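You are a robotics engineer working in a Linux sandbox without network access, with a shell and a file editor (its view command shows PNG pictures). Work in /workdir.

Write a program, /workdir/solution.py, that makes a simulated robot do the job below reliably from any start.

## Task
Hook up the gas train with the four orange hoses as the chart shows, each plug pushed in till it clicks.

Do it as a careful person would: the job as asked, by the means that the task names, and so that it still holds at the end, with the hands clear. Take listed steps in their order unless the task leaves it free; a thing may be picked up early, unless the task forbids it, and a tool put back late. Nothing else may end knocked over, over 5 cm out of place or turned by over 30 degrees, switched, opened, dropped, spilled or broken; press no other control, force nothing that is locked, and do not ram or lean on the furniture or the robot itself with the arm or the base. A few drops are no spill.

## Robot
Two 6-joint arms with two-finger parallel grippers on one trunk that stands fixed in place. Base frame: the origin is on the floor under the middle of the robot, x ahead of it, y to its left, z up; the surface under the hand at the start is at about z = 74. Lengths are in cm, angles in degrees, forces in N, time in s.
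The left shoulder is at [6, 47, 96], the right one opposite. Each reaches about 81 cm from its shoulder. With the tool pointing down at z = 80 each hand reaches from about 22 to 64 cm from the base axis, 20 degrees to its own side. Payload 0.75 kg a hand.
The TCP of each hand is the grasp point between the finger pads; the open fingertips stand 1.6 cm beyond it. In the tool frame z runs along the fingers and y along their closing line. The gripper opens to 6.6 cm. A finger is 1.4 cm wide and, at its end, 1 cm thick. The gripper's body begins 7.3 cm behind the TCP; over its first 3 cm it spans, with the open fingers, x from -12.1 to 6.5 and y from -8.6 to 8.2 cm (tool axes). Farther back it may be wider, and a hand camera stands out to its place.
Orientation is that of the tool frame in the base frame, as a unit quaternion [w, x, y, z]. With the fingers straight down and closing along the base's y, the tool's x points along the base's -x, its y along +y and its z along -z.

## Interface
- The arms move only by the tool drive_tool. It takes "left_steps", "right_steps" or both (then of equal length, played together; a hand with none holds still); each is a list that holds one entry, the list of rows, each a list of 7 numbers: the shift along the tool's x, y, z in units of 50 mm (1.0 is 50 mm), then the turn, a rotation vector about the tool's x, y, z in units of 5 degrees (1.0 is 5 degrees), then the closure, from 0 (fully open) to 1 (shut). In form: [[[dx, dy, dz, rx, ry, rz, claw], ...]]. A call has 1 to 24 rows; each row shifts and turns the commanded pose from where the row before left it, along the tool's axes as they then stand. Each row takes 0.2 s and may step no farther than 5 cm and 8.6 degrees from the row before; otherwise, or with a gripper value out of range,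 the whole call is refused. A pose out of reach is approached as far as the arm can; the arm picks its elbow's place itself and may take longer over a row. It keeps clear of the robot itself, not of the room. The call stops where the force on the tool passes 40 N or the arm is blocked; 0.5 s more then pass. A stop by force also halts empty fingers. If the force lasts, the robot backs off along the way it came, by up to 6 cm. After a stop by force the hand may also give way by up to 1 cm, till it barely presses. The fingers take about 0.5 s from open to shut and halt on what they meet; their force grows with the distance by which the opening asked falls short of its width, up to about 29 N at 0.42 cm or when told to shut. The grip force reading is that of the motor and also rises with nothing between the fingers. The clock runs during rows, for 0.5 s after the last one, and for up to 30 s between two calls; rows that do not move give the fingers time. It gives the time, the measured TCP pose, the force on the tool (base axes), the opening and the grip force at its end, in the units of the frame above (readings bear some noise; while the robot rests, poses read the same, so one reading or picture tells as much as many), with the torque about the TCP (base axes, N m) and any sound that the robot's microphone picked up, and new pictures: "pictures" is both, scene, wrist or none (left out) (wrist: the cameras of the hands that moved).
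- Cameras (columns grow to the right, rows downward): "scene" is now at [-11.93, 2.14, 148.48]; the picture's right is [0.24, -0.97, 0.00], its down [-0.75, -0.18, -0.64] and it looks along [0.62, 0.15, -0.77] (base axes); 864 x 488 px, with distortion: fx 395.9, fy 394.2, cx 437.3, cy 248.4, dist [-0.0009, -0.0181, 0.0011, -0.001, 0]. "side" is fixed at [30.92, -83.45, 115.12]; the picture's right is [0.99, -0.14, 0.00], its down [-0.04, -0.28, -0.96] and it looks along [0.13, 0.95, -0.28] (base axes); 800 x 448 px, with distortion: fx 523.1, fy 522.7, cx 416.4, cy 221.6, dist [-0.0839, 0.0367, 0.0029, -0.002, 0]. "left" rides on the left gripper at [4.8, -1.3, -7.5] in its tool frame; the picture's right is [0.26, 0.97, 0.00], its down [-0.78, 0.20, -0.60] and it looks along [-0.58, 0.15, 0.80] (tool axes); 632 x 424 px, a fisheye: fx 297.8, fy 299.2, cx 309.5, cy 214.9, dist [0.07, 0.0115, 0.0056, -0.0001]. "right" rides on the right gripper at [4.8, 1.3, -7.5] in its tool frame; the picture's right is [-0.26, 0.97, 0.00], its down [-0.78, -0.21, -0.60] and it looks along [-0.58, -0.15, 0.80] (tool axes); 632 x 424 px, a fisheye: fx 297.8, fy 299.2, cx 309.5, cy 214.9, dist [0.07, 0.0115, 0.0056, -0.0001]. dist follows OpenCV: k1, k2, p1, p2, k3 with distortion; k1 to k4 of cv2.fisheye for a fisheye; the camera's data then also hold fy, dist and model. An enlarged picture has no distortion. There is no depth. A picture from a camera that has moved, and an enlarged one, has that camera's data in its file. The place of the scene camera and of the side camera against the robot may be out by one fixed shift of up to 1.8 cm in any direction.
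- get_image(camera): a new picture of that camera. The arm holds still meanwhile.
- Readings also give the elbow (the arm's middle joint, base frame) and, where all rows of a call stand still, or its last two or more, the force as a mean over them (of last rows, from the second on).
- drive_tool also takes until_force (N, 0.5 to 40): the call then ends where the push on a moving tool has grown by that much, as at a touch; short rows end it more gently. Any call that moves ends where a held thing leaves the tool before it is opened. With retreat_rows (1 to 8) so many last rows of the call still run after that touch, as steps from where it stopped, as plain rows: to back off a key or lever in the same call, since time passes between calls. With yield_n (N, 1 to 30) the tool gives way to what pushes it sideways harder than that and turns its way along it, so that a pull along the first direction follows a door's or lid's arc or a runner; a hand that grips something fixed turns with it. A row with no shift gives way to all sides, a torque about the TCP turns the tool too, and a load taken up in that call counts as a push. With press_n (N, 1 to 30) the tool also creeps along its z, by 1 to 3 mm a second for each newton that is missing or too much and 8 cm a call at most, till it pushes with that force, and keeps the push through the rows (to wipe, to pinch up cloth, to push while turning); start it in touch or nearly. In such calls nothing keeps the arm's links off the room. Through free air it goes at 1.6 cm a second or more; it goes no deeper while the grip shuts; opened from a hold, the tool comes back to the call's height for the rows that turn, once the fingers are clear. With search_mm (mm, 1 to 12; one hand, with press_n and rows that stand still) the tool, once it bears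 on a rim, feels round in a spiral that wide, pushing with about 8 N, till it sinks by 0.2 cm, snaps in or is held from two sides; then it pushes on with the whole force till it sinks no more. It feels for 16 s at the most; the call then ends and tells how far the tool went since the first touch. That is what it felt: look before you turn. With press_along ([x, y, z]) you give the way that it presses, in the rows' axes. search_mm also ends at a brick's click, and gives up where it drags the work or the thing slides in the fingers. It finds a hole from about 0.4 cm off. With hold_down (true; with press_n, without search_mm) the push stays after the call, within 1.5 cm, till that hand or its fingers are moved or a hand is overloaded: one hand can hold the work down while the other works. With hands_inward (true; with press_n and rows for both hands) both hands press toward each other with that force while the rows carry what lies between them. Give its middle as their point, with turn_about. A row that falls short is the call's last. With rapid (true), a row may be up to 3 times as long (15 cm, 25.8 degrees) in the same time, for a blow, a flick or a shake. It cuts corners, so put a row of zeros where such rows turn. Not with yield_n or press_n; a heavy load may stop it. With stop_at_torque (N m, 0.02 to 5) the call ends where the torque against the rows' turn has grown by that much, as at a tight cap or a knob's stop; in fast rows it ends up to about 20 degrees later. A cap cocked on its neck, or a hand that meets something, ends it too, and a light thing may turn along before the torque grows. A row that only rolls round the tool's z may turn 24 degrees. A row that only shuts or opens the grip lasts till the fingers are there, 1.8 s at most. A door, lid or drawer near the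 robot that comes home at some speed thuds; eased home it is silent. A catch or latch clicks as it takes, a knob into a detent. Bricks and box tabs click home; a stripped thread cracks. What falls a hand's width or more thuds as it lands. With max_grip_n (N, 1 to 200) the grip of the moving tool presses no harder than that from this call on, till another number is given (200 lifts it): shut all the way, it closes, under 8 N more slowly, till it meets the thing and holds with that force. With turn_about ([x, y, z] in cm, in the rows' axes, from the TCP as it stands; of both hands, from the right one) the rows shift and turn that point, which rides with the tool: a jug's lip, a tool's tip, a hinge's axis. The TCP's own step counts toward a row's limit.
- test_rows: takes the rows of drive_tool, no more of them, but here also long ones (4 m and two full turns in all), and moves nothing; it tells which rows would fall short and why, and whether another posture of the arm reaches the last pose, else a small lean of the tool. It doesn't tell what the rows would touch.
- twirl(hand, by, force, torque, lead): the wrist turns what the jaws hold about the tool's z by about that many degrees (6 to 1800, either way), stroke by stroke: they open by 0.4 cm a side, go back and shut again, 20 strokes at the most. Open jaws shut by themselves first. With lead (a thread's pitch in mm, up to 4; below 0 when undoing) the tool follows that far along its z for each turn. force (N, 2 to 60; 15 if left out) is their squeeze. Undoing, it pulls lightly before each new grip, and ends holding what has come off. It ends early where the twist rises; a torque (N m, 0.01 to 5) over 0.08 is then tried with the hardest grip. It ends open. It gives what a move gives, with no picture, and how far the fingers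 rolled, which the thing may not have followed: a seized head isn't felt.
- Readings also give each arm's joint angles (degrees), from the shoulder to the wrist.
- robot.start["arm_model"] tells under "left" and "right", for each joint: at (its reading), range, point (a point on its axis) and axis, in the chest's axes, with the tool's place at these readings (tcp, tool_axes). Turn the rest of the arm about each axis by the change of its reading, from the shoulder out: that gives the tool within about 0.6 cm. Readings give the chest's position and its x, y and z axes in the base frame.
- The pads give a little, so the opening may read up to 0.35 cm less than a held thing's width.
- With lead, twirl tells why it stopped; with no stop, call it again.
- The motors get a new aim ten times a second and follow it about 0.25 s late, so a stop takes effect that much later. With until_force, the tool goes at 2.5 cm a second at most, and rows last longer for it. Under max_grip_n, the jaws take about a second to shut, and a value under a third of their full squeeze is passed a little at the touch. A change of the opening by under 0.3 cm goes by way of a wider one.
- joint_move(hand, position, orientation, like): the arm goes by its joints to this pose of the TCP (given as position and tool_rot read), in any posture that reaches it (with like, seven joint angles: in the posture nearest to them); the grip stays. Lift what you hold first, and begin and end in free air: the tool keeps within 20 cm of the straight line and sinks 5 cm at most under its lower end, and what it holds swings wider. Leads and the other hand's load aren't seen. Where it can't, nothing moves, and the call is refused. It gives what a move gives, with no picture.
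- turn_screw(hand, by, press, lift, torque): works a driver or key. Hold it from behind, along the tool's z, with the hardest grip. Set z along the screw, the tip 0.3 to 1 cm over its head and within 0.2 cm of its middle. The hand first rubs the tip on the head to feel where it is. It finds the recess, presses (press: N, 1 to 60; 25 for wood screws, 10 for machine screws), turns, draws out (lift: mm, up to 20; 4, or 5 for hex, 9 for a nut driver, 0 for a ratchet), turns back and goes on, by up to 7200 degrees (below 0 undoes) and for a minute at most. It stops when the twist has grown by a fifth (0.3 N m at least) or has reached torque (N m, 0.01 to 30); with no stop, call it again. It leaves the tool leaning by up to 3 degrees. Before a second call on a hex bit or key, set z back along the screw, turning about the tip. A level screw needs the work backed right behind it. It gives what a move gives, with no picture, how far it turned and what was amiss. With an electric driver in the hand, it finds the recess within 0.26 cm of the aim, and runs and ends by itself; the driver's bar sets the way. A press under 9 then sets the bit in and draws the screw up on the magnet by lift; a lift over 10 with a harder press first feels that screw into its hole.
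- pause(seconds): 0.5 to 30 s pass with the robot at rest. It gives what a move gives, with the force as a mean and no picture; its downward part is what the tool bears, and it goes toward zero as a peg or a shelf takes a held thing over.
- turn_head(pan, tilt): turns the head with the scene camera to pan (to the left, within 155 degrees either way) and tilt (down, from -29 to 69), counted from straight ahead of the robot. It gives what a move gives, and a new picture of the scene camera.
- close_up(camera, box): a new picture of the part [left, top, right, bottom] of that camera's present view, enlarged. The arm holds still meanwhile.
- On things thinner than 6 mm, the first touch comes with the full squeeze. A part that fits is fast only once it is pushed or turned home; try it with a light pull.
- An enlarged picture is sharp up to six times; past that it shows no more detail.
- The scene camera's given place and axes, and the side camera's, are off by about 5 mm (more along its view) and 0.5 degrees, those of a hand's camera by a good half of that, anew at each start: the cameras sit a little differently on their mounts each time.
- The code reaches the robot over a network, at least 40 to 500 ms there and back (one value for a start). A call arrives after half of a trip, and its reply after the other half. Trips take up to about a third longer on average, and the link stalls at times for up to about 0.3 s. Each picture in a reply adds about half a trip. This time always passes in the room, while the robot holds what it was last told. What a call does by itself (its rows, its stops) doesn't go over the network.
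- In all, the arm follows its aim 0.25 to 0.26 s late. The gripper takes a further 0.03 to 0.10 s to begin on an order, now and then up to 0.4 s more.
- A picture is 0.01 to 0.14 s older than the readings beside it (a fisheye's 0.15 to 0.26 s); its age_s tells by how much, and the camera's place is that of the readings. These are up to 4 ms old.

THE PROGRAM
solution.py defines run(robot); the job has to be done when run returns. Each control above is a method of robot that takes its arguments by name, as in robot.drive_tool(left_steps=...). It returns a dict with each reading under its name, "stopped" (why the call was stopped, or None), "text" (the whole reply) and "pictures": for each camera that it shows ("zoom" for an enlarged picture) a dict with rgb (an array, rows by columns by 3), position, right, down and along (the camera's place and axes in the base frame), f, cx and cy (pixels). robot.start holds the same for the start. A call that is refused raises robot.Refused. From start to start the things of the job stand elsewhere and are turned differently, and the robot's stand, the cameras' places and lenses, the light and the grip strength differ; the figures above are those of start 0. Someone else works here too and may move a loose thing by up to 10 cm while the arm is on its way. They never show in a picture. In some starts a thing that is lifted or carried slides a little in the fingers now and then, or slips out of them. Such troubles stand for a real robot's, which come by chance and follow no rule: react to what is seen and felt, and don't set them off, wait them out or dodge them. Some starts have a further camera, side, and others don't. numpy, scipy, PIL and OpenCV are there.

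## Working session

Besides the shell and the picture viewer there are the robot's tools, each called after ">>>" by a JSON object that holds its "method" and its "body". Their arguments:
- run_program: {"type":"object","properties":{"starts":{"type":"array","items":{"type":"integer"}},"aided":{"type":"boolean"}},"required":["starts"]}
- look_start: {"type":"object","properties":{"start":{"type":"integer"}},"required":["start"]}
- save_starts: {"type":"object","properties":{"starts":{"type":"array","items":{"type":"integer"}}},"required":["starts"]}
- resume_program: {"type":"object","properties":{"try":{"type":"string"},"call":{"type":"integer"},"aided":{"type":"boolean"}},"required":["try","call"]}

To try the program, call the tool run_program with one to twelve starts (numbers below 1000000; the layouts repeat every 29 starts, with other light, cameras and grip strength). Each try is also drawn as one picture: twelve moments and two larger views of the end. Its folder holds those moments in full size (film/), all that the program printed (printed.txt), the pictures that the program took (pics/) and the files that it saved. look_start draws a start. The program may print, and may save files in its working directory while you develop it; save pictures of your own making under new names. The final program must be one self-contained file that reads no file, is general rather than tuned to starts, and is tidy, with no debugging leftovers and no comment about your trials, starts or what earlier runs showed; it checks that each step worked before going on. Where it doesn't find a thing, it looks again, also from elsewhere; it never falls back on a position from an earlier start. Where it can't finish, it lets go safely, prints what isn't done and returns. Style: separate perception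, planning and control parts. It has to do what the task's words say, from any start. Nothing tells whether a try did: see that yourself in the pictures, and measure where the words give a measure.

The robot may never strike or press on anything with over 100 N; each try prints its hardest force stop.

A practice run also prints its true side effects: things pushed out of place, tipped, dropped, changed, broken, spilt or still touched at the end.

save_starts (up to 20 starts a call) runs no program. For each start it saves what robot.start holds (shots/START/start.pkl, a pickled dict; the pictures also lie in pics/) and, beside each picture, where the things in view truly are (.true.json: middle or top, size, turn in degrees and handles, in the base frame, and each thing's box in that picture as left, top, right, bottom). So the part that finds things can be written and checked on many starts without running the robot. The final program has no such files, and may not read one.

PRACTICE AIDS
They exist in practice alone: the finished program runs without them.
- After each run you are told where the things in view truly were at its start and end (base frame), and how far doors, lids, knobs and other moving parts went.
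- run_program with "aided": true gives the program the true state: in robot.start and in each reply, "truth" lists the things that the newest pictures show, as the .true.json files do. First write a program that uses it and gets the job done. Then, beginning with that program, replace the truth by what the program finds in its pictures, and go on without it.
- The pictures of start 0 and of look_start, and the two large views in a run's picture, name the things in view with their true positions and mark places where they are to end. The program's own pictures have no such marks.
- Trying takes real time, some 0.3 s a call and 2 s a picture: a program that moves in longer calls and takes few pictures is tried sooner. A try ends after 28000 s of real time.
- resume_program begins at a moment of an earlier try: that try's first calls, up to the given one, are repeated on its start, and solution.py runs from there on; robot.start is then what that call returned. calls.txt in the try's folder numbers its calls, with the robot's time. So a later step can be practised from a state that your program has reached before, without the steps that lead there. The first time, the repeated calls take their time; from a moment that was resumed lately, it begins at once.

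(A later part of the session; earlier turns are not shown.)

```bash
cd /workdir && cat src/00_head.py src/10_rack.py src/20_bench.py
```

```text
"""Hook up the gas train: four hoses, eight plugs, as the chart shows.

For each link one hand pinches a hose near its end and lifts it. The other hand takes the
plug that then hangs down, lines it up with its port by its own camera and pushes it home.
The second plug, which now dangles before the rack, is taken and pushed home the same way.
"""
import copy
import itertools

import cv2
import numpy as np
from scipy import ndimage
from scipy.spatial.transform import Rotation

# ----------------------------------------------------------------------------
# The equipment (cm, degrees)
# ----------------------------------------------------------------------------
BENCH_Z, BENCH_TINT = 74.0, np.array([0.85, 1.0, 0.91])
STAND_FRONT, STAND_Z = 19.5, 83.3

PORT_Z = BENCH_Z + 15.6
PORT_R, PORT_H, PORT_ROUND, HOLE_R = 0.9, 2.0, 0.105, 0.392
# The ports from left to right, and the four links between them on the chart.
PORTS = (("gas in", "blue"), ("trap", "red"), ("trap", "white"), ("washer", "red"),
         ("washer", "white"), ("dryer", "red"), ("dryer", "white"), ("bubbler", "red"))
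PORT_OFFSETS = np.array([0.0, 9.0, 13.0, 21.0, 25.0, 33.0, 37.0, 46.0])
LINKS = ((0, 2), (1, 3), (4, 5), (6, 7))
# Upright parts of the rack: offset along the row, distance before it, radius, top.
VESSELS = ((0.0, 0.0, 2.0, 87.6), (0.0, 3.0, 1.4, 81.5), (11.0, 0.0, 3.3, 87.6),
           (23.0, 0.0, 3.3, 87.6), (35.0, 0.0, 3.3, 87.6), (46.0, 0.0, 2.1, 87.6))
BASE_HALF_DEPTH, BASE_OVERHANG, BASE_Z = 4.7, 4.0, 77.0

# A plug along its axis, from the middle of its hexagon toward its nose.
HEX_R, HEX_END, HEX_END_R = 0.835, 1.2, 0.77
NOSE_R, NOSE_END, NOSE_END_R = 0.335, 2.4, 0.25
FERRULE_R, FERRULE_END = 0.43, -2.0
HOSE_R, HOSE_LENGTH = 0.37, 27.0
# By so much a gripped plug sinks into the pads.
PAD_GIVE = 0.09
# The root of the hose's bending stiffness over a plug's weight.
HOSE_BEND = 8.1

UP = np.array([0.0, 0.0, 1.0])
HANDS = ("left", "right")
SIDE = {"left": 1.0, "right": -1.0}
OTHER = {"left": "right", "right": "left"}


# ----------------------------------------------------------------------------
# Geometry
# ----------------------------------------------------------------------------
def unit(v):
    v = np.asarray(v, float)
    return v / (np.linalg.norm(v, axis=-1, keepdims=True) + 1e-12)


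def turn(axis, degrees):
    return Rotation.from_rotvec(unit(axis) * np.radians(degrees)).as_matrix()


def heading_vector(degrees):
    return np.array([np.cos(np.radians(degrees)), np.sin(np.radians(degrees)), 0.0])


def heading_of(v):
    return np.degrees(np.arctan2(v[1], v[0]))


def wrap(degrees):
    return (degrees + 180.0) % 360.0 - 180.0


def angle_between(a, b):
    return np.degrees(np.arccos(np.clip(unit(a) @ unit(b), -1.0, 1.0)))


def across(v, axis):
    """The part of v at right angles to the unit vector axis."""
    return v - (v @ axis) * axis


def turn_onto(a, b):
    """The least rotation that takes direction a to direction b."""
    return turn(np.cross(a, b), angle_between(a, b))


def rotation_vector(R):
    return np.degrees(Rotation.from_matrix(R).as_rotvec())


def frame_along(axis, hint):
    """Axes with z along axis and x toward hint."""
    z = unit(axis)
    x = unit(across(np.asarray(hint, float), z))
    return np.stack([x, np.cross(z, x), z], -1)


def distances(points, others):
    """From each of the points to the nearest of the others."""
    if not len(others):
        return np.full(len(points), np.inf)
    return np.linalg.norm(np.asarray(points)[:, None] - others, axis=-1).min(1)


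class Pose:
    """A frame: its origin and its axes as columns. A plug's z points along its nose."""

    def __init__(self, point, axes, score=0.0):
        self.point, self.axes, self.score = np.asarray(point, float), np.asarray(axes, float), score

    @property
    def axis(self):
        return self.axes[:, 2]

    def along(self, distance):
        return self.point + distance * self.axis

    def world(self, local):
        return self.point + np.asarray(local, float) @ self.axes.T

    def local(self, world):
        return (np.asarray(world, float) - self.point) @ self.axes

    def __matmul__(self, inner):
        return Pose(self.world(inner.point), self.axes @ inner.axes, inner.score)

    def inverse(self):
        return Pose(-self.point @ self.axes, self.axes.T)

    def shifted(self, shift):
        return Pose(self.point + shift, self.axes, self.score)

    def backed(self, distance):
        return self.shifted(-distance * self.axis)

    def rolled(self, degrees):
        return Pose(self.point, self.axes @ turn(UP, degrees))

    def angle_to(self, other):
        return np.linalg.norm(rotation_vector(self.axes.T @ other.axes))

    def toward(self, other, share):
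        spin = rotation_vector(self.axes.T @ other.axes)
        return Pose(self.point + share * (other.point - self.point),
                    self.axes @ turn(spin, share * np.linalg.norm(spin)))


class View:
    """A picture with its camera."""

    def __init__(self, picture, gains=(1.0, 1.0, 1.0)):
        """gains: by so much red, green and blue are made brighter, short of glare."""
        curves = np.dstack([np.interp(range(256), (0, 205, 255), (0, 205 * gain, 255)) for gain in gains])
        self.rgb = cv2.LUT(np.ascontiguousarray(picture["rgb"], np.uint8), curves.round().astype(np.uint8))
        axes = np.array([picture["right"], picture["down"], picture["along"]], float).T
        self.pose = Pose(picture["position"], Rotation.from_matrix(axes).as_matrix())
        self.focal = np.array([picture["f"], picture.get("fy", picture["f"])], float)
        self.centre = np.array([picture["cx"], picture["cy"]], float)
        self.size = np.array(self.rgb.shape[1::-1], float)
        self.fisheye = picture["dist"] if picture.get("model") == "fisheye" else None

    def placed(self, pose):
        view = copy.copy(self)
        view.pose = pose
        return view

    def project(self, points):
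        local = self.pose.local(points)
        if self.fisheye is None:
            return local[..., :2] / np.maximum(local[..., 2:], 1e-3) * self.focal + self.centre
        angle = np.arctan2(np.linalg.norm(local[..., :2], axis=-1, keepdims=True), local[..., 2:])
        radius = angle * np.polyval([*self.fisheye[::-1], 1.0], angle ** 2)
        return unit(local[..., :2]) * radius * self.focal + self.centre

    def at_depth(self, pixels, depth):
        """The places that pixels of an enlarged picture show, at this depth."""
        xy = (np.asarray(pixels, float) - self.centre) / self.focal
        return self.pose.world(np.concatenate([xy, np.ones_like(xy[..., :1])], -1) * depth)

    def scale_at(self, points):
        """Pixels per cm."""
        return self.focal[0] / self.pose.local(points)[..., 2]

    def shows(self, points, margin=0.0):
        pixels = self.project(points)
        return np.all((pixels >= margin) & (pixels <= self.size - 1 - margin), axis=-1)

    def box(self, points, reach=0.0):
        """The part of the picture that holds the points and so many cm round them."""
        pixels = self.project(points)
        margin = reach * self.focal[0] / distances([self.pose.point], points)[0]
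        low, high = pixels.min(0) - margin, pixels.max(0) + margin
        size = np.minimum(np.maximum(high - low, 0.6 * np.max(high - low)), self.size)
        low = np.clip((low + high - size) / 2, 0, self.size - size)
        return [int(v) for v in (*low, *(low + size))]


def sample(image, pixels):
    """Bilinear samples of an image at (..., 2) pixels."""
    flat = np.asarray(pixels, np.float32).reshape(-1, 2)
    count = len(flat)
    grid = np.resize(flat, (-(-count // 1024), 1024, 2))
    values = cv2.remap(image, grid, None, cv2.INTER_LINEAR, borderMode=cv2.BORDER_REPLICATE)
    values = values.reshape(-1, *image.shape[2:])[:count]
    return values.reshape(np.shape(pixels)[:-1] + image.shape[2:])


def blurred(image, sigma):
    return cv2.GaussianBlur(np.asarray(image, np.float32), (0, 0), sigma)


def colour_gains(view):
    """What takes away a camera's colour cast, judged by the middle of the bench."""
    bench = np.array(list(itertools.product(range(22, 40), range(-22, 26), [BENCH_Z])))
    if view.shows(bench).sum() < 50:
        return np.ones(3)
    rgb = sample(blurred(view.rgb, 1.5), view.project(bench[view.shows(bench)])) + 1.0
    lit = rgb[rgb[:, 1] > 0.6 * np.percentile(rgb[:, 1], 90)]
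    return np.clip(BENCH_TINT / np.median(lit / lit[:, 1:2], 0), 0.85, 1.2)


# ----------------------------------------------------------------------------
# Perception: the rack
# ----------------------------------------------------------------------------
def colour_masks(rgb):
    r, g, b = np.moveaxis(np.asarray(rgb, np.float32), -1, 0)
    return {"red": r > 0.72 * (g + b), "blue": b > 0.7 * (r + g),
            "white": np.min(rgb, -1) > 0.68 * np.max(rgb, -1)}


def colour_name(rgb):
    return next((name for name, shows in colour_masks(rgb).items() if shows), None)


def find_holes(view):
    """The places and colours of open ports: dark holes in coloured tops."""
    step = 0.08
    xs, ys = np.arange(36, 64, step), np.arange(-46, 46, step)
    grid = np.stack(np.meshgrid(xs, ys, [PORT_Z], indexing="ij"), -1)[:, :, 0]
    top = blurred(sample(view.rgb, view.project(grid)), 0.1 / step)
    value = top.max(-1)
    shifts = [np.round(0.75 / step * heading_vector(a)[:2]).astype(int) for a in range(0, 360, 30)]
    ring = np.array([np.roll(value, shift, (0, 1)) for shift in shifts])
    depth = blurred((np.sort(ring, 0)[1] - value) / (ring.mean(0) + 20), 0.08 / step)
    peaks = (depth == ndimage.maximum_filter(depth, int(1.5 / step))) & (depth > 0.2)
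    holes = []
    for i, j in np.argwhere(peaks & view.shows(grid, 8)):
        around = np.array([top[(i + a) % len(xs), (j + b) % len(ys)] for a, b in shifts])
        names = [colour_name(rgb) for rgb in around]
        colour = colour_name(np.median(around, 0))
        if colour and names.count(colour) >= 9:
            holes.append((grid[i, j], colour))
    return holes


def open_ports(view, ports):
    """The ports whose holes show."""
    return {k for place, colour in find_holes(view) for k, port in enumerate(ports)
            if colour == PORTS[k][1] and np.linalg.norm(place - port) < 0.5}


def find_ports(view):
    """The eight ports, left to right: the rack's row, laid through the holes that show."""
    holes = find_holes(view)
    places = np.array([hole[0] for hole in holes]).reshape(-1, 3)
    fits = np.array([[hole[1] == colour for hole in holes] for _, colour in PORTS])
    options = np.argwhere(fits)
    best = []
    for (i, a), (j, b) in itertools.combinations(options, 2):
        span = PORT_OFFSETS[j] - PORT_OFFSETS[i]
        if span < 20:
            continue
        along = (places[b] - places[a]) / span
        if abs(np.linalg.norm(along) - 1) > 0.06 or along[1] > -0.8:
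            continue
        row = places[a] + np.outer(PORT_OFFSETS - PORT_OFFSETS[i], along)
        misses = np.linalg.norm(row[:, None] - places, axis=-1) + 9.0 * ~fits
        matched = [(k, misses[k].argmin()) for k in range(len(PORTS)) if misses[k].min() < 0.4]
        best = max(best, matched, key=len)
    if len(best) < 6:
        return None
    ports, seen = np.array(best).T
    along, first = np.polyfit(PORT_OFFSETS[ports], places[seen], 1)
    return first + np.outer(PORT_OFFSETS, along)


def true_to_scale(view, ports):
    """The row's known length tells how high the camera truly is: its shift, and the ports from there."""
    stretch = np.linalg.norm(ports[-1] - ports[0]) / PORT_OFFSETS[-1]
    rays = (ports - view.pose.point) / stretch
    shift = (PORT_Z - rays[0, 2] - view.pose.point[2]) * UP
    return shift, view.pose.point + shift + rays


# ----------------------------------------------------------------------------
# Perception: hoses that lie on the bench
# ----------------------------------------------------------------------------
TRACE_STEP = 0.5


def orangeness(rgb):
    """1 on a hose, 0 elsewhere. In a glaring picture the red is greater than it reads."""
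    r, g, b = np.moveaxis(np.asarray(rgb, np.float32) + 4.0, -1, 0)
    r = r + 4.0 * np.maximum(r - 240.0, 0.0)
    return (np.clip(((r - b) / r - 0.42) / 0.2, 0, 1) * np.clip((0.72 - g / r) / 0.1, 0, 1)
            * np.clip(((g - b) / r - 0.05) / 0.08, 0, 1))


def greenness(rgb):
    """The bench's colour, alike in light and shade. Glare is taken for the bench."""
    r, g, b = np.moveaxis(np.log(np.asarray(rgb, np.float32) + 4.0), -1, 0)
    return np.where(rgb[..., 1] > 245, 0.12, g - (r + b) / 2)


class Hose:
    """A hose on the bench: its centre line from its first plug on, the plugs that show, and
    how strongly the picture says that something lies across it."""

    def __init__(self, line, plugs, covered):
        self.line, self.plugs, self.covered = line, plugs, covered

    def from_each_end(self):
        both = [self, Hose(self.line[::-1], self.plugs[::-1], self.covered)]
        return both[:len(self.plugs)]

    def shifted(self, shift):
        return Hose(self.line + shift, [plug.shifted(shift) for plug in self.plugs], self.covered)


class BenchMap:
    """A part of the bench as seen from straight above."""

    STEP = 0.0625

    def __init__(self, view, low, high, level=BENCH_Z + 0.75, hidden=None):
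        self.origin = np.array([*low[:2], level])
        xs, ys = (np.arange(a, b, self.STEP) for a, b in zip(low[:2], high[:2]))
        pixels = view.project(np.stack(np.meshgrid(xs, ys, [level], indexing="ij"), -1)[:, :, 0])
        self.seen = np.all((pixels > 0) & (pixels < view.size - 1), -1)
        if hidden is not None:
            self.seen &= sample(hidden, pixels) == 0
        self.rgb = blurred(sample(view.rgb, pixels), 0.05 / self.STEP)
        self.orange = (orangeness(self.rgb) * self.seen).astype(np.float32)
        near = (blurred(self.orange, 1.5 / self.STEP) > 0.02) & self.seen
        if not near.any():
            near = ~near
        value, green = self.rgb.mean(-1), greenness(self.rgb)
        darker = np.clip((0.9 - value / (np.percentile(value[near], 70) + 1)) / 0.15, 0, 1)
        greyer = np.clip((np.percentile(green[near], 70) - green - 0.03) / 0.05, 0, 1)
        self.dark = (darker * greyer * (1 - self.orange) * self.seen).astype(np.float32)
        self.glow = np.maximum(self.rgb[..., 0] - self.rgb[..., 2], 0) * self.orange
        ridge = blurred(self.glow, 0.12 / self.STEP)
        full = np.percentile(np.append(ridge[self.orange > 0.9], 1.0), 85)
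        self.ridge = np.minimum(ridge / full, 1.0).astype(np.float32)

    def at(self, image, points):
        return sample(image, (np.asarray(points)[..., 1::-1] - self.origin[1::-1]) / self.STEP)

    def spots(self, mask, every):
        return np.argwhere(mask[::every, ::every]) * every * self.STEP + self.origin[:2]

    def plug_score(self, middles, headings):
        nose = np.stack([np.cos(headings), np.sin(headings)], -1)[:, None]
        side = nose[..., ::-1] * [-1, 1]

        def mean(image, alongs, sides):
            a, s = np.array(list(itertools.product(alongs, sides))).T
            return self.at(image, middles[:, None] + a[:, None] * nose + s[:, None] * side).mean(-1)

        lengthwise = np.linspace(-1.1, 1.1, 7)
        body = mean(self.dark, lengthwise, np.linspace(-0.62, 0.62, 5))
        flanks = [mean(self.dark, lengthwise, (s, 1.15 * s)) for s in (-1.15, 1.15)]
        ends = mean(self.dark, (-1.55, 1.55), (-0.65, 0.0, 0.65))
        hose = mean(self.orange, (-2.3, -2.7, -3.1), (-0.35, 0.0, 0.35))
        ferrule = mean(self.orange, (-1.4, -1.7), (-0.2, 0.0, 0.2))
        return body * (1 - 0.25 * sum(flanks) - 0.5 * ends) * np.minimum(hose / 0.55, 1) - 0.4 * ferrule

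    def find_plugs(self, least_score=0.45):
        solid = blurred(self.dark, 0.45 / self.STEP) > least_score + 0.15
        beside = ndimage.maximum_filter(self.orange, int(5.5 / self.STEP)) > 0.8
        spots = self.spots(solid & beside, 3)
        if not len(spots):
            return []
        headings = np.radians(np.arange(0, 360, 10))
        scores = np.array([self.plug_score(spots, np.full(len(spots), h)) for h in headings])
        score, heading = scores.max(0), headings[scores.argmax(0)]
        fine = np.array(list(itertools.product(np.linspace(-0.2, 0.2, 7), np.linspace(-0.2, 0.2, 7),
                                               np.radians(np.arange(-9, 10, 3)))))
        plugs = []
        while score.max() > least_score:
            k = score.argmax()
            tries = np.append(spots[k], heading[k]) + fine
            weights = np.exp(60 * self.plug_score(tries[:, :2], tries[:, 2]).astype(float))
            x, y, h = weights @ tries / weights.sum()
            plugs.append(Pose([x, y, self.origin[2]], frame_along(heading_vector(np.degrees(h)), UP)))
            score[np.linalg.norm(spots - spots[k], axis=1) < 1.45] = 0
        return plugs

    def trace(self, plug, others):
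        """Follow the hose from a plug; gives its centre line and the plug at its far end."""
        step, turns = TRACE_STEP, np.radians([-14, -8, -3, 0, 3, 8, 14])
        start = plug.along(FERRULE_END)[:2]
        paths = (start + np.outer(np.linspace(-0.4, 0.4, 5), plug.axes[:2, 1]))[:, None]
        headings, costs = np.full(5, np.radians(heading_of(-plug.axis))), np.zeros(5)
        best = (np.inf, None, None)
        for count in range(1, int((HOSE_LENGTH + 1.5) / step) + 1):
            parent = np.repeat(np.arange(len(paths)), len(turns))
            bend = np.tile(turns, len(paths))
            headings = headings[parent] + bend
            forward = np.stack([np.cos(headings), np.sin(headings)], -1)
            ends = paths[parent, -1] + step * forward
            costs = costs[parent] + 1 - self.at(self.ridge, ends) + 12 * bend ** 2
            order = np.argsort(costs)
            cells = np.round(np.c_[ends / 0.1, headings / 0.1][order]) @ [4e6, 1e3, 1]
            keep = order[np.sort(np.unique(cells, return_index=True)[1])[:700]]
            paths = np.concatenate([paths[parent[keep]], ends[keep, None]], 1)
            headings, costs, forward = headings[keep], costs[keep], forward[keep]
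            short = HOSE_LENGTH - count * step
            if abs(short) < step / 2 and costs[0] + 14 < best[0]:
                best = (costs[0] + 14, paths[0], None)
            for other in others if abs(short) <= 1.5 else ():
                miss = np.linalg.norm(paths[:, -1] - other.along(FERRULE_END)[:2], axis=1)
                total = costs + 4 * miss ** 2 + 20 * (1 - forward @ other.axis[:2]) + short ** 2
                if total.min() < best[0]:
                    best = (total.min(), paths[total.argmin()], other)
        return best

    def covering(self, line):
        """The deepest dark stroke across the middle of a hose."""
        dense = ndimage.zoom(line, (6, 1), order=1)[8:-8]
        side = unit(np.gradient(dense, axis=0))[:, ::-1] * [-1, 1]
        glow = np.max([self.at(self.glow, dense + s * side) for s in (-0.08, 0.0, 0.08)], 0)
        glow = ndimage.gaussian_filter1d(glow, 0.8)
        return float(np.max(1 - glow / (ndimage.percentile_filter(glow, 70, 90) + 1e-3)))

    def find_hoses(self):
        plugs = self.find_plugs()
        traces = [(*self.trace(p, [q for q in plugs if q is not p]), p) for p in plugs]
        hoses, used = [], set()
        for _, line, far, near in sorted(traces, key=lambda t: t[0]):
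            if id(near) in used:
                continue
            ends = [near] if far is None or id(far) in used else [near, far]
            used.update(id(p) for p in ends)
            visible = line[:np.flatnonzero(self.at(self.orange, line) > 0.5).max(initial=6) + 1]
            level = np.full(len(visible), BENCH_Z + HOSE_R)
            hoses.append(Hose(np.c_[visible, level], ends, self.covering(visible)))
        return hoses

    def matches(self, hoses, plug, reach):
        """The ways of laying hoses that another camera saw on those of this map, by one of their plugs:
        each a misfit from 0 to 1 and a motion."""
        orange = self.spots(self.orange > 0.8, 4)
        lines = np.concatenate([hose.line for hose in hoses])
        for here in self.find_plugs(0.25):
            if np.linalg.norm(here.point - plug.point) < reach and here.axis @ plug.axis > 0.9:
                near = orange[np.linalg.norm(orange - here.point[:2], axis=1) < 12]
                for angle in range(-13, 14):
                    motion = Pose(here.point, turn(UP, angle)) @ Pose(-plug.point, np.eye(3))
                    misses = distances(near, motion.world(lines)[:, :2])
                    yield np.mean(np.clip(misses - 0.35, 0, 1)) + 0.002 * abs(angle), motion

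    def snap_to_hose(self, line, reach):
        """The sideways shift that lays a short piece of centre line on the hose, if one is there."""
        side = np.cross(UP, unit(line[-1] - line[0]))
        shifts = np.arange(-reach, reach + 0.01, 0.05)
        widths = np.linspace(-HOSE_R, HOSE_R, 7)
        places = line + (shifts[:, None] + widths)[..., None, None] * side
        scores = self.at(self.orange, places).mean((1, 2))
        if scores.max() < 0.2:
            return None
        peak = shifts[np.argmax(scores - 0.1 * np.abs(shifts))]
        weights = scores ** 2 * (np.abs(shifts - peak) < 0.5)
        return side * (weights @ shifts) / weights.sum()


def find_arch(view, lines):
    """Of the lines on which a hose may hang, given by name, the one that the picture shows."""
    apart = ndimage.distance_transform_edt(orangeness(blurred(view.rgb, 1.0)) < 0.5).astype(np.float32)
    return min(lines, key=lambda name: np.minimum(
        sample(apart, view.project(lines[name])) / view.scale_at(lines[name]), 3.0).mean())
```

```bash
cd /workdir && cat src/40_plan.py
```

```text
# ----------------------------------------------------------------------------
# Planning: the arms' kinematics
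# ----------------------------------------------------------------------------
UPPER_ARM, UPPER_ARM_BEND, FOREARM, HAND_LENGTH = 30.59, 11.31, 30.0, 19.97
# The six joints that move. The wrist keeps to one side of its straight posture.
JOINT_RANGES = np.array([[-175, 175], [-104, 70], [24, 178], [-175, 175], [10, 126], [-175, 175]], float)
JOINT_STIFFNESS = np.array([6.0, 6.0, 6.0, 1.0, 1.5, 1.0])  # N m per degree
X_AXIS, Y_AXIS = np.eye(3)[:2]
TOOL_ON_WRIST = turn(Y_AXIS, 90)
POINTING_DOWN = turn(Y_AXIS, 180)


def shoulder(hand):
    return np.array([6.0, 47.0 * SIDE[hand], 96.0])


def forward(hand, q):
    """The tool's pose at these joint angles."""
    sign = -SIDE[hand]
    base = turn(UP, sign * q[0])
    forearm = base @ turn(Y_AXIS, q[1] + q[2] - 90)
    wrist = shoulder(hand) + base @ turn(Y_AXIS, q[1] + UPPER_ARM_BEND) @ UP * UPPER_ARM + FOREARM * forearm[:, 0]
    axes = forearm @ Rotation.from_euler("XYX", q[3:] * [sign, 1, sign], degrees=True).as_matrix() @ TOOL_ON_WRIST
    return Pose(wrist + HAND_LENGTH * axes[:, 2], axes)


def inverse(hand, pose):
    """The joint angles for a pose of the tool; beyond reach, those of the stretched arm."""
    sign = -SIDE[hand]
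    wrist = pose.along(-HAND_LENGTH) - shoulder(hand)
    span = np.linalg.norm(wrist)
    rise = np.degrees(np.arcsin(wrist[2] / span))
    upper, lower = (np.degrees(np.arccos(np.clip((a * a + span ** 2 - b * b) / (2 * a * span), -1, 1)))
                    for a, b in ((UPPER_ARM, FOREARM), (FOREARM, UPPER_ARM)))
    lift, pitch = 90 - rise - upper - UPPER_ARM_BEND, lower - rise
    m = (turn(UP, heading_of(wrist)) @ turn(Y_AXIS, pitch)).T @ pose.axes @ TOOL_ON_WRIST.T
    roll, bend, twist = np.degrees([np.arctan2(m[1, 0], -m[2, 0]), np.arccos(np.clip(m[0, 0], -1, 1)),
                                    np.arctan2(m[0, 1], m[0, 2])])
    return np.array([sign * heading_of(wrist), lift, pitch + 90 - lift, sign * roll, bend, sign * twist])


def joint_room(hand, poses):
    """The least that any joint has left of its range in these poses."""
    q = np.array([inverse(hand, pose) for pose in poses])
    return np.minimum(q - JOINT_RANGES[:, 0], JOINT_RANGES[:, 1] - q).min()


def within_reach(hand, pose):
    """The pose, drawn toward the shoulder if the arm can't stretch so far, or so far so low."""
    wrist = pose.along(-HAND_LENGTH) - shoulder(hand)
    bend = max(7.0, angle_between(wrist, UP) - UPPER_ARM_BEND - JOINT_RANGES[1, 1] + 2.0)
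    reach = (UPPER_ARM + FOREARM) * np.cos(np.radians(bend))
    return pose.shifted(-shortfall(reach, np.linalg.norm(wrist)) * unit(wrist))


def is_rolled_over(hand, pose):
    """Whether the hand faces so far inward that its wrist must roll the other way round."""
    return inverse(hand, pose)[3] > 30.0


def jacobian(hand, q):
    """How far the TCP moves for a degree of each joint."""
    here = forward(hand, q).point
    return np.array([forward(hand, q + step).point - here for step in 0.01 * np.eye(6)]).T / 0.01


def joint_path(hand, start, goal, count=12):
    a, b = inverse(hand, start), inverse(hand, goal)
    return [forward(hand, a + share * (b - a)) for share in np.linspace(0, 1, count + 1)[1:-1]] + [goal]


# ----------------------------------------------------------------------------
# Planning: what is in the way
# ----------------------------------------------------------------------------
FULL_OPENING, FINGERTIP = 6.6, 1.6


def finger_points(opening):
    """The fingers are wedges."""
    return np.array([(side * min(0.7 + 0.28 * back, 2.5), hand * (opening / 2 + thick * min(0.1 + 0.47 * back, 2.6)),
                      FINGERTIP - back)
                     for back in (0.0, 1.0, 2.0, 3.2, 4.3, 5.4, 7.0, 8.5)
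                     for side in (-1, 0, 1) for hand in (-1, 1) for thick in (0, 1)])


BODY_POINTS = np.array([*itertools.product((-1.8, 1.8), np.linspace(-7.8, 7.8, 9), (-7.0, -9.7)),
                        *itertools.product((4.0, 6.3), (-2.2, 2.2), (-7.0, -9.0)),
                        *itertools.product((-7.5, -12.1), (-2.2, 2.2), (-8.9, -13.2)),
                        *itertools.product((-3.0, 3.0), (-3.0, 3.0), (-14.0, -18.0, -22.0))])


def hanging_hose(start, outward, rise, length):
    """The centre line and the plug of a hose that leaves a fixed place so many degrees above level."""
    angles = np.radians(np.linspace(0.5, 75, 150))
    places = -FERRULE_END * np.array([np.sin(angles), np.cos(angles)])
    tips, line, count = angles, [places], int(length / 0.25)
    for _ in range(count):
        angles = angles + places[0] / HOSE_BEND ** 2 * length / count
        places = places + np.array([np.sin(angles), np.cos(angles)]) * length / count
        line.append(places)
    k = np.argmax(angles > np.radians(90 + rise))
    plane = np.array([-heading_vector(outward), UP])
    line = np.array(line)[::-1, :, k] @ plane
    nose = -np.array([np.sin(tips[k]), np.cos(tips[k])]) @ plane
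    return line - line[0] + start, Pose(start - line[0], frame_along(nose, heading_vector(outward)))


class Rack:
    """The row of ports, and the plugs that sit in them."""

    def __init__(self, ports):
        self.ports = ports
        self.plugged = set()

    @property
    def frame(self):
        """At the first port's foot: x away from the robot, y to the left."""
        left = unit((self.ports[0] - self.ports[-1]) * [1, 1, 0])
        return Pose(self.ports[0] * [1, 1, 0], np.stack([np.cross(left, UP), left, UP], -1))

    @property
    def x(self):
        return self.ports[:, 0].mean()

    @property
    def forecourt(self):
        """Two corners of the part of the bench where hoses may lie."""
        return (12.0, -52.0), (self.x - BASE_HALF_DEPTH + 1.0, 52.0)

    @property
    def arches(self):
        """Points on the hoses that sit in both their ports: each stands as half an ellipse."""
        angles, points = np.linspace(0, np.pi, 15), []
        for a, b in (self.ports[list(link)] for link in LINKS if self.plugged >= set(link)):
            rise = np.sqrt(2 * (HOSE_LENGTH / np.pi) ** 2 - (b - a) @ (b - a) / 4)
            middle = (a + b) / 2 + (HEX_END - FERRULE_END) * UP
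            points.extend(middle + np.outer(np.cos(angles), (b - a) / 2) + np.outer(np.sin(angles), rise * UP))
        return points

    def is_behind(self, hose):
        """Whether the hose lies before the rack's base, whose dark labels look much like plugs."""
        return self.frame.local([plug.point for plug in hose.plugs])[:, 0].mean() < -BASE_HALF_DEPTH - 0.6

    def clearance(self, points, stand_slack=0.0):
        """How far the nearest of the points is from the rack, its hoses and the robot's stand."""
        x, y, z = self.frame.local(points).T
        gaps = [np.maximum(points[:, 0] - STAND_FRONT, z - STAND_Z) + stand_slack,
                np.max([np.abs(x) - BASE_HALF_DEPTH, y - BASE_OVERHANG, -y - PORT_OFFSETS[-1] - BASE_OVERHANG,
                        z - BASE_Z], 0)]
        posts = [(offset, 0.0, PORT_R, PORT_Z + 7.0 * (k in self.plugged)) for k, offset in enumerate(PORT_OFFSETS)]
        for offset, before, radius, top in (*VESSELS, *posts):
            gaps.append(np.maximum(np.hypot(x + before, y + offset) - radius, z - top))
        return np.min(gaps)

    def room(self, pose, opening):
        return self.clearance(pose.world(np.concatenate([finger_points(opening), BODY_POINTS])))


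def shortfall(value, wanted):
    return max(0.0, wanted - value)


def parked(hand):
    return Pose([28.0, 43.0 * SIDE[hand], 104.0], POINTING_DOWN)


def surveying(hand):
    """From here the hand's camera looks down on the strip of bench beside the robot's stand."""
    return Pose([32.0, 8.0 * SIDE[hand], 103.0], turn(Y_AXIS, 20.0) @ POINTING_DOWN)


def route(hand, rack, start, goal, opening, hoses=()):
    """A path between two poses that keeps off the rack, the bench and hoses in the air."""
    outline, arches = np.concatenate([finger_points(opening)[::5], BODY_POINTS]), rack.arches

    def aside(pose, back, height):
        x, y, z = pose.point
        return Pose([min(x, rack.x - back), y, max(z, height)], pose.axes)

    def cost(pose):
        points = pose.world(outline)
        return (shortfall(rack.clearance(points), 3.0) ** 2 + shortfall(points[:, 2].min(), BENCH_Z + 4.0) ** 2
                + 0.5 * shortfall(distances(points, hoses).min(), 4.0) ** 2
                + 0.5 * shortfall(distances(points, arches).min(), 5.0) ** 2)

    choices, halfway = [[]], joint_path(hand, start, goal, 2)[0]
    for back, height in ((12, 88), (12, 97), (21, 92), (21, 100)):
        first, middle, last = (aside(pose, back, height) for pose in (start, halfway, goal))
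        choices += [[first], [middle], [last], [first, middle], [middle, last], [first, last]]
    paths = []
    for between in choices:
        if not between or joint_room(hand, between) > 2:
            stops = [start, *between, goal]
            path = [pose for a, b in zip(stops, stops[1:]) for pose in joint_path(hand, a, b, 8)]
            steps = np.linalg.norm(np.diff([start.point] + [pose.point for pose in path], axis=0), axis=1)
            paths.append((steps @ (0.3 + np.array([cost(pose) for pose in path])) + len(between), path))
    return min(paths, key=lambda option: option[0])[1]


# ----------------------------------------------------------------------------
# Planning: grasps
# ----------------------------------------------------------------------------
# A plug is taken from behind and aside, so that the hand's camera sees its nose and the port.
GRIP_ANGLE = 60.0
NOSE_IN_TOOL = turn(Y_AXIS, GRIP_ANGLE) @ UP
AHEAD_IN_TOOL = turn(Y_AXIS, GRIP_ANGLE - 90) @ UP
GRIPPED_PLUG = Pose(0.75 * NOSE_IN_TOOL + 0.25 * AHEAD_IN_TOOL, frame_along(NOSE_IN_TOOL, AHEAD_IN_TOOL))
RELEASE_OPENING, CATCH_OPENING = 2.7, 5.0
# The lifted hose hangs from a hand that is tipped so far toward its long end, and droops in the fingers.
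LIFT_TIP, PINCH_DROOP = 30.0, 7.0


def gripping(plug, heading):
    """The tool's pose for taking a plug while it faces this way."""
    return Pose(plug.point, frame_along(plug.axis, heading_vector(heading))) @ GRIPPED_PLUG.inverse()


def sits_well(held, slack=1.0):
    """Whether the fingers have enough of a plug to push it home, and will then be clear of the port."""
    ahead, _, along = GRIPPED_PLUG.local(held.point) / slack
    return -0.55 < ahead < 0.4 and along > -0.3 and angle_between(held.axis, NOSE_IN_TOOL) < 12.0 * slack


def upright_plug(port, height):
    """A plug with its nose so high over the port."""
    return Pose(port + (height + NOSE_END) * UP, POINTING_DOWN)


def over_port(held, mouth, heading, height):
    """The tool's pose that stands the held plug on the port's axis, its nose so high over the mouth."""
    axes = gripping(upright_plug(mouth.point, 0.0), heading).axes
    axes = turn_onto(axes @ held.axis, -mouth.axis) @ axes
    return Pose(mouth.along(height) - axes @ held.along(NOSE_END), axes)


def pinching(spot, heading, tip, lean):
    """The tool's pose on a hose that runs on along the heading: tipped toward that end, leaning aside."""
    axes = turn(UP, heading) @ turn(X_AXIS, lean) @ turn(Y_AXIS, -tip) @ POINTING_DOWN
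    return Pose(spot, axes).backed(FINGERTIP - HOSE_R)


def cheapest(options):
    """Of options that begin with their cost, the one of least cost; None if there is none."""
    return min(options, key=lambda option: option[0], default=None)


def port_headings(hand, rack, port, held=GRIPPED_PLUG, spare=5.0):
    """The ways that this hand can face with a plug in this port, each with a cost."""
    options = []
    for heading in range(-60, 61, 5):
        seated, over = (over_port(held, Pose(rack.ports[port], np.eye(3)), heading, height) for height in (-1.2, 4.5))
        joints = joint_room(hand, [seated, over, over.backed(4.0), seated.backed(7.0)])
        room = rack.room(seated.shifted(1.5 * UP), RELEASE_OPENING)
        if joints > spare and room > 0.2 and not is_rolled_over(hand, seated):
            options.append((shortfall(joints, 25) / 6 + 4 * shortfall(room, 1.0), heading))
    return options


def port_heading(hand, rack, port, wanted, held=GRIPPED_PLUG):
    """The cost of plugging this port with this hand, and the way to face for it."""
    return cheapest([(cost + abs(heading - wanted) / 20, heading)
                     for cost, heading in port_headings(hand, rack, port, held)])


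def watching(plug, heading):
    """The tool's pose for finding a plug that should hang about there."""
    return gripping(plug, heading).backed(11.0).shifted(-1.0 * UP)


def catch_room(hand, rack, poses):
    """What the joints have left in these poses, and how far the open hand keeps from everything."""
    low = min(pose.world(BODY_POINTS)[:, 2].min() for pose in poses) - BENCH_Z
    return joint_room(hand, poses), min(low + 0.5, *(rack.room(pose, CATCH_OPENING) for pose in poses))


def catch_heading(hand, rack, plug, hose_heading, wanted):
    """The cost of taking a hanging plug with this hand, and the way to face for it."""
    options = []
    for heading in range(-50, 51, 5):
        pose = gripping(plug, heading)
        joints, room = catch_room(hand, rack, [pose, pose.backed(4.5), watching(plug, heading)])
        if joints > 4 and room > 1.0 and abs(wrap(hose_heading - heading)) < 135 and not is_rolled_over(hand, pose):
            options.append((abs(heading - wanted) / 20 + shortfall(joints, 25) / 6 + shortfall(room, 3.0), heading))
    return cheapest(options)


def catching(hand, rack, plug, heading):
    """The tool's pose on a hanging plug, leaning with it as far as there is room."""
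    options = []
    for lean in (1.0, 0.75, 0.5, 0.25, 0.0):
        pose = gripping(Pose(plug.point, frame_along(lean * plug.axis - (1 - lean) * UP, X_AXIS)), heading)
        joints, room = catch_room(hand, rack, [pose, pose.backed(4.5)])
        options.append((shortfall(joints, 3.0) + shortfall(room, 0.6) - 0.01 * lean, pose))
    return cheapest(options)[1]


def with_room(rack, pose):
    """The pose, raised as far as the open hand needs to clear the robot's stand."""
    while rack.room(pose, FULL_OPENING) < 1.0:
        pose = pose.shifted(0.5 * UP)
    return pose


def lookouts(hand, rack, first):
    """Poses about the first from which to look for a hanging plug, each with a radius to search.
    The later ones stand farther off, lest the fingers sweep into a hose that has sagged."""
    yield with_room(rack, first), 7.0
    for lower, outward, radius in ((0, 3.5, 9.0), (0, -3.5, 9.0), (3, 0, 10.0), (-3, 0, 10.0)):
        poses = [with_room(rack, first.shifted(first.axes @ [lower, outward * SIDE[hand], -back]))
                 for back in (4.0, 2.5, 1.0)]
        yield next((pose for pose in poses if joint_room(hand, [pose]) > 4), poses[-1]), radius


class Pinch:
    """Where and how a hand takes a hose from the bench."""

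    def __init__(self, hand, hose, index, tip, lean, opening):
        self.hand, self.hose, self.index, self.tip, self.lean, self.opening = hand, hose, index, tip, lean, opening
        self.piece, self.spot = hose.line[max(index - 4, 0):index + 5], hose.line[index]
        self.long_end = HOSE_LENGTH - TRACE_STEP * index
        self.heading = heading_of(hose.line[index + 2] - hose.line[index - 2])

    def pose(self, spot):
        """The fingertips touch the bench. A leaning hand's lower finger sticks there, so it is set near the hose."""
        pose = pinching(spot, self.heading, self.tip, self.lean)
        closing = pose.axes[:, 1]
        pose = pose.shifted(np.clip(4 * closing[2], -1, 1) * (self.opening / 2 - 0.95) * closing)
        return pose.backed((pose.world(finger_points(self.opening))[:, 2].min() - BENCH_Z) / pose.axis[2])

    def lookout(self, farther=0.0):
        """From here the hand's camera sees the plug beside the spot."""
        return self.pose(self.hose.plugs[0].along(0.3 + farther)).backed(14.0)

    def cost(self, rack, failed):
        """How awkward the hand's pose is; None if it can't be taken."""
        pose = self.pose(self.spot)
        joints = joint_room(self.hand, [pose, self.lookout()])
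        if joints < 4:
            return None
        body = np.concatenate([pose.backed(back).world(BODY_POINTS) for back in (-0.3, 2.0, 4.0, 6.0, 8.0)])
        fingers = rack.clearance(pose.world(finger_points(self.opening))) + 0.7
        if min(rack.clearance(body) - 0.4, fingers) < 0:
            return None
        room = min(rack.clearance(body, stand_slack=0.8) - 0.4, fingers)
        # Beside its plug a hose stands a little off the bench, where a leaning hand takes it best.
        leaning = abs(self.lean / 18) ** 3 * np.interp(HOSE_LENGTH - self.long_end, (1.5, 4.5), (1.0, 2.0))
        repeats = sum(0.7 for pinch in failed if pinch.hand == self.hand and pinch.lean == self.lean
                      and np.linalg.norm(pinch.spot - self.spot) < 6.0)
        return self.tip / 30 + leaning + repeats + shortfall(joints, 15) / 8 + 1.4 * shortfall(room, 2.1) ** 2


def plan_pinch(hand, rack, hoses, failed, farthest=9.5):
    """The cost of the best pinch that this hand can make within so far of a plug, and that pinch."""
    options, shunned = [], [pinch.spot for pinch in failed if pinch.hand == hand]
    for whole in hoses:
        for hose in whole.from_each_end():
            others = [point for other in hoses if other is not whole for point in other.line]
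            others += [point for other in hoses for plug in other.plugs if plug is not hose.plugs[0]
                       for point in plug.world(inside(0.9, -1.2, 0.0, 1.2, 1.8))]
            for index in range(3, min(int(farthest / TRACE_STEP) + 1, len(hose.line) - 4), 2):
                free = distances(hose.line[index - 1:index + 2], others).min() - HOSE_R
                base = (4 * shortfall(0.25, whole.covered) + 3 * (len(whole.plugs) < 2) + 2 * shortfall(free, 2.4) ** 2
                        + 0.15 * abs(TRACE_STEP * index - 4)
                        + sum(1.5 for spot in shunned if np.linalg.norm(spot - hose.line[index]) < 1.5))
                if options and base > cheapest(options)[0]:
                    continue
                gap = min(free, rack.clearance(hose.line[index:index + 1], stand_slack=9.0) - 1.2)
                for tip, lean in itertools.product((0, 15, 30), (0, -8, 8, -13, 13, -20, 20, -26, 26)):
                    pinch = Pinch(hand, hose, index, tip, lean, np.clip(2 * (gap - 1.2), 1.9, 2.8))
                    if (cost := pinch.cost(rack, failed)) is not None:
                        options.append((base + cost, pinch))
    return cheapest(options)


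def plan_fetch(rack, hoses, failed):
    """Any pinch at all, for a hose that must first be laid in a better place."""
    best = cheapest(filter(None, (plan_pinch(hand, rack, hoses, failed, HOSE_LENGTH / 2) for hand in HANDS)))


def plan_drag(rack, pinch, hoses):
    """Fingers that lean far hold a hose by their very tips, too poorly to lift it high. For such a
    pinch: an upright one beside it, clear of the other hoses, to which that end can be drawn."""
    if abs(pinch.lean) < 20:
        return None
    options, lying = [], [point for hose in hoses for point in hose.line]
    for shift, side, tip in itertools.product(range(4, 12), (-1, 1), (0, 15)):
        upright = Pinch(pinch.hand, pinch.hose.shifted(side * shift * X_AXIS), pinch.index, tip, 0, 2.8)
        if (cost := upright.cost(rack, ())) is not None and distances(upright.piece, lying).min() > 2.5:
            options.append((cost + 0.03 * shift, upright))
    best = cheapest(options)


class LinkPlan:
    """How one link is begun: the hand that plugs its first port, the way it faces, and the way
    that the hose then arches from it, forward of the rack and toward the second port."""

    def __init__(self, link, hand, heading, pinch):
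        self.link, self.hand, self.heading, self.pinch = link, hand, heading, pinch
        self.first, self.second = link if hand == "left" else link[::-1]
        self.arch = -SIDE[hand] * min(132.0, 125.0 - SIDE[hand] * heading)


def plan_link(rack, links, hoses, failed_pinches, failed_plans):
    """The easiest link to begin, mindful of what has failed."""
    pinches = {hand: plan_pinch(hand, rack, hoses, failed_pinches) for hand in HANDS}
    options = []
    for link, hand in itertools.product(links, HANDS):
        pinch = pinches[OTHER[hand]]
        repeats = sum(plan.link == link and plan.hand == hand for plan in failed_plans)
        for cost, heading in port_headings(hand, rack, link[hand == "right"]) if pinch else ():
            inward = -SIDE[hand] * heading
            cost += abs(inward - 20) / 20 + shortfall(inward, -5) / 5 + 0.2 * links.index(link) + 0.5 * repeats
            options.append((cost + pinch[0], LinkPlan(link, hand, heading, pinch[1])))
    best = cheapest(options)


def plan_handover(rack, plan):
    """The lifting hand's pose from which the far plug hangs before the other hand, and that plug."""
    place = np.array([rack.x - 14.0, 3.5 * SIDE[plan.hand], 89.0])
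    rise = LIFT_TIP - plan.pinch.tip - PINCH_DROOP
    line, plug = hanging_hose(np.zeros(3), plan.arch + 180, rise, plan.pinch.long_end)
    shift = place - plug.point
    return pinching(shift, plan.arch + 180, LIFT_TIP, 0.0), line + shift, plug.shifted(shift)


def dangling(rack, port, arch):
    """The centre line and the free plug of a hose that sits in a port and arches this way."""
    return hanging_hose(rack.ports[port] + (HEX_END - FERRULE_END) * UP, arch, 90, HOSE_LENGTH)


def handiest_arch(rack):
    """From this arch the free plug dangles well clear of both the rack and the robot's stand."""
    return 125.0 + 1.6 * (rack.x - 42.5)


def plan_second_plug(rack, first, second, arch, wanted=0.0):
    """The hand that takes a dangling plug to its port, and the ways it faces at the plug and the port."""
    plug, options = dangling(rack, first, arch)[1], []
    for hand in HANDS:
        plugging = port_heading(hand, rack, second, wanted)
        catching = plugging and catch_heading(hand, rack, plug, arch + 180, plugging[1])
        if catching:
            options.append((plugging[0] + catching[0], hand, catching[1], plugging[1]))
    best = cheapest(options)
    return best and best[1:]


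def plan_swing(rack, first, second, arch, extra):
    """The hand that takes a seated plug, and the ways it faces before and after it has turned the
    hose forward. Some extra turn makes up for a plug that rolls in the fingers."""
    turns = [wrap(goal - arch) for goal in (handiest_arch(rack), -handiest_arch(rack))
             if plan_second_plug(rack, first, second, goal)]
    options = []
    for hand in HANDS:
        headings = {heading: cost for cost, heading in port_headings(hand, rack, first, spare=9.0)}
        for start, end, wanted in itertools.product(headings, headings, turns):
            clear = 180 - abs(wrap(arch - start))
            if start != end and clear > 15 and all(heading in headings for heading in range(*sorted((start, end)), 5)):
                miss = abs(end - start - wanted - np.copysign(extra, wanted))
                cost = miss / 5 + shortfall(clear, 45) / 5 + headings[start] + 0.5 * headings[end]
                options.append((cost, hand, start, end))
    best = cheapest(options)
    return best and best[1:]


def way_down(hand, rack, hoses, tip, inward):
    """The path on which a hand lays its hose along the middle of the bench, beside the other hoses.
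    It is tipped so far at first, and the hose leaves it so many degrees from straight ahead."""
    side, lying = SIDE[hand], [point for hose in hoses for point in hose.line]
    middle = max(side * rack.ports[:, 1].mean(), 0.0)
    lanes = {x: np.array([(x, (middle + y) * side, BENCH_Z) for y in range(-16, 15, 2)])
             for x in np.maximum(rack.x - np.array([16.0, 19.5, 23.0]), STAND_FRONT + 10.0)}
    x = max(lanes, key=lambda x: np.minimum(distances(lanes[x], lying), 4.0).mean())
    return [pinching(np.array([x, (middle + y) * side, z]), -inward * side, tip - less, 0.0)
            for y, z, less in ((2.0, 96.0, 0.0), (5.0, 86.0, 0.0), (12.0, BENCH_Z + 2.0, 15.0))]
```

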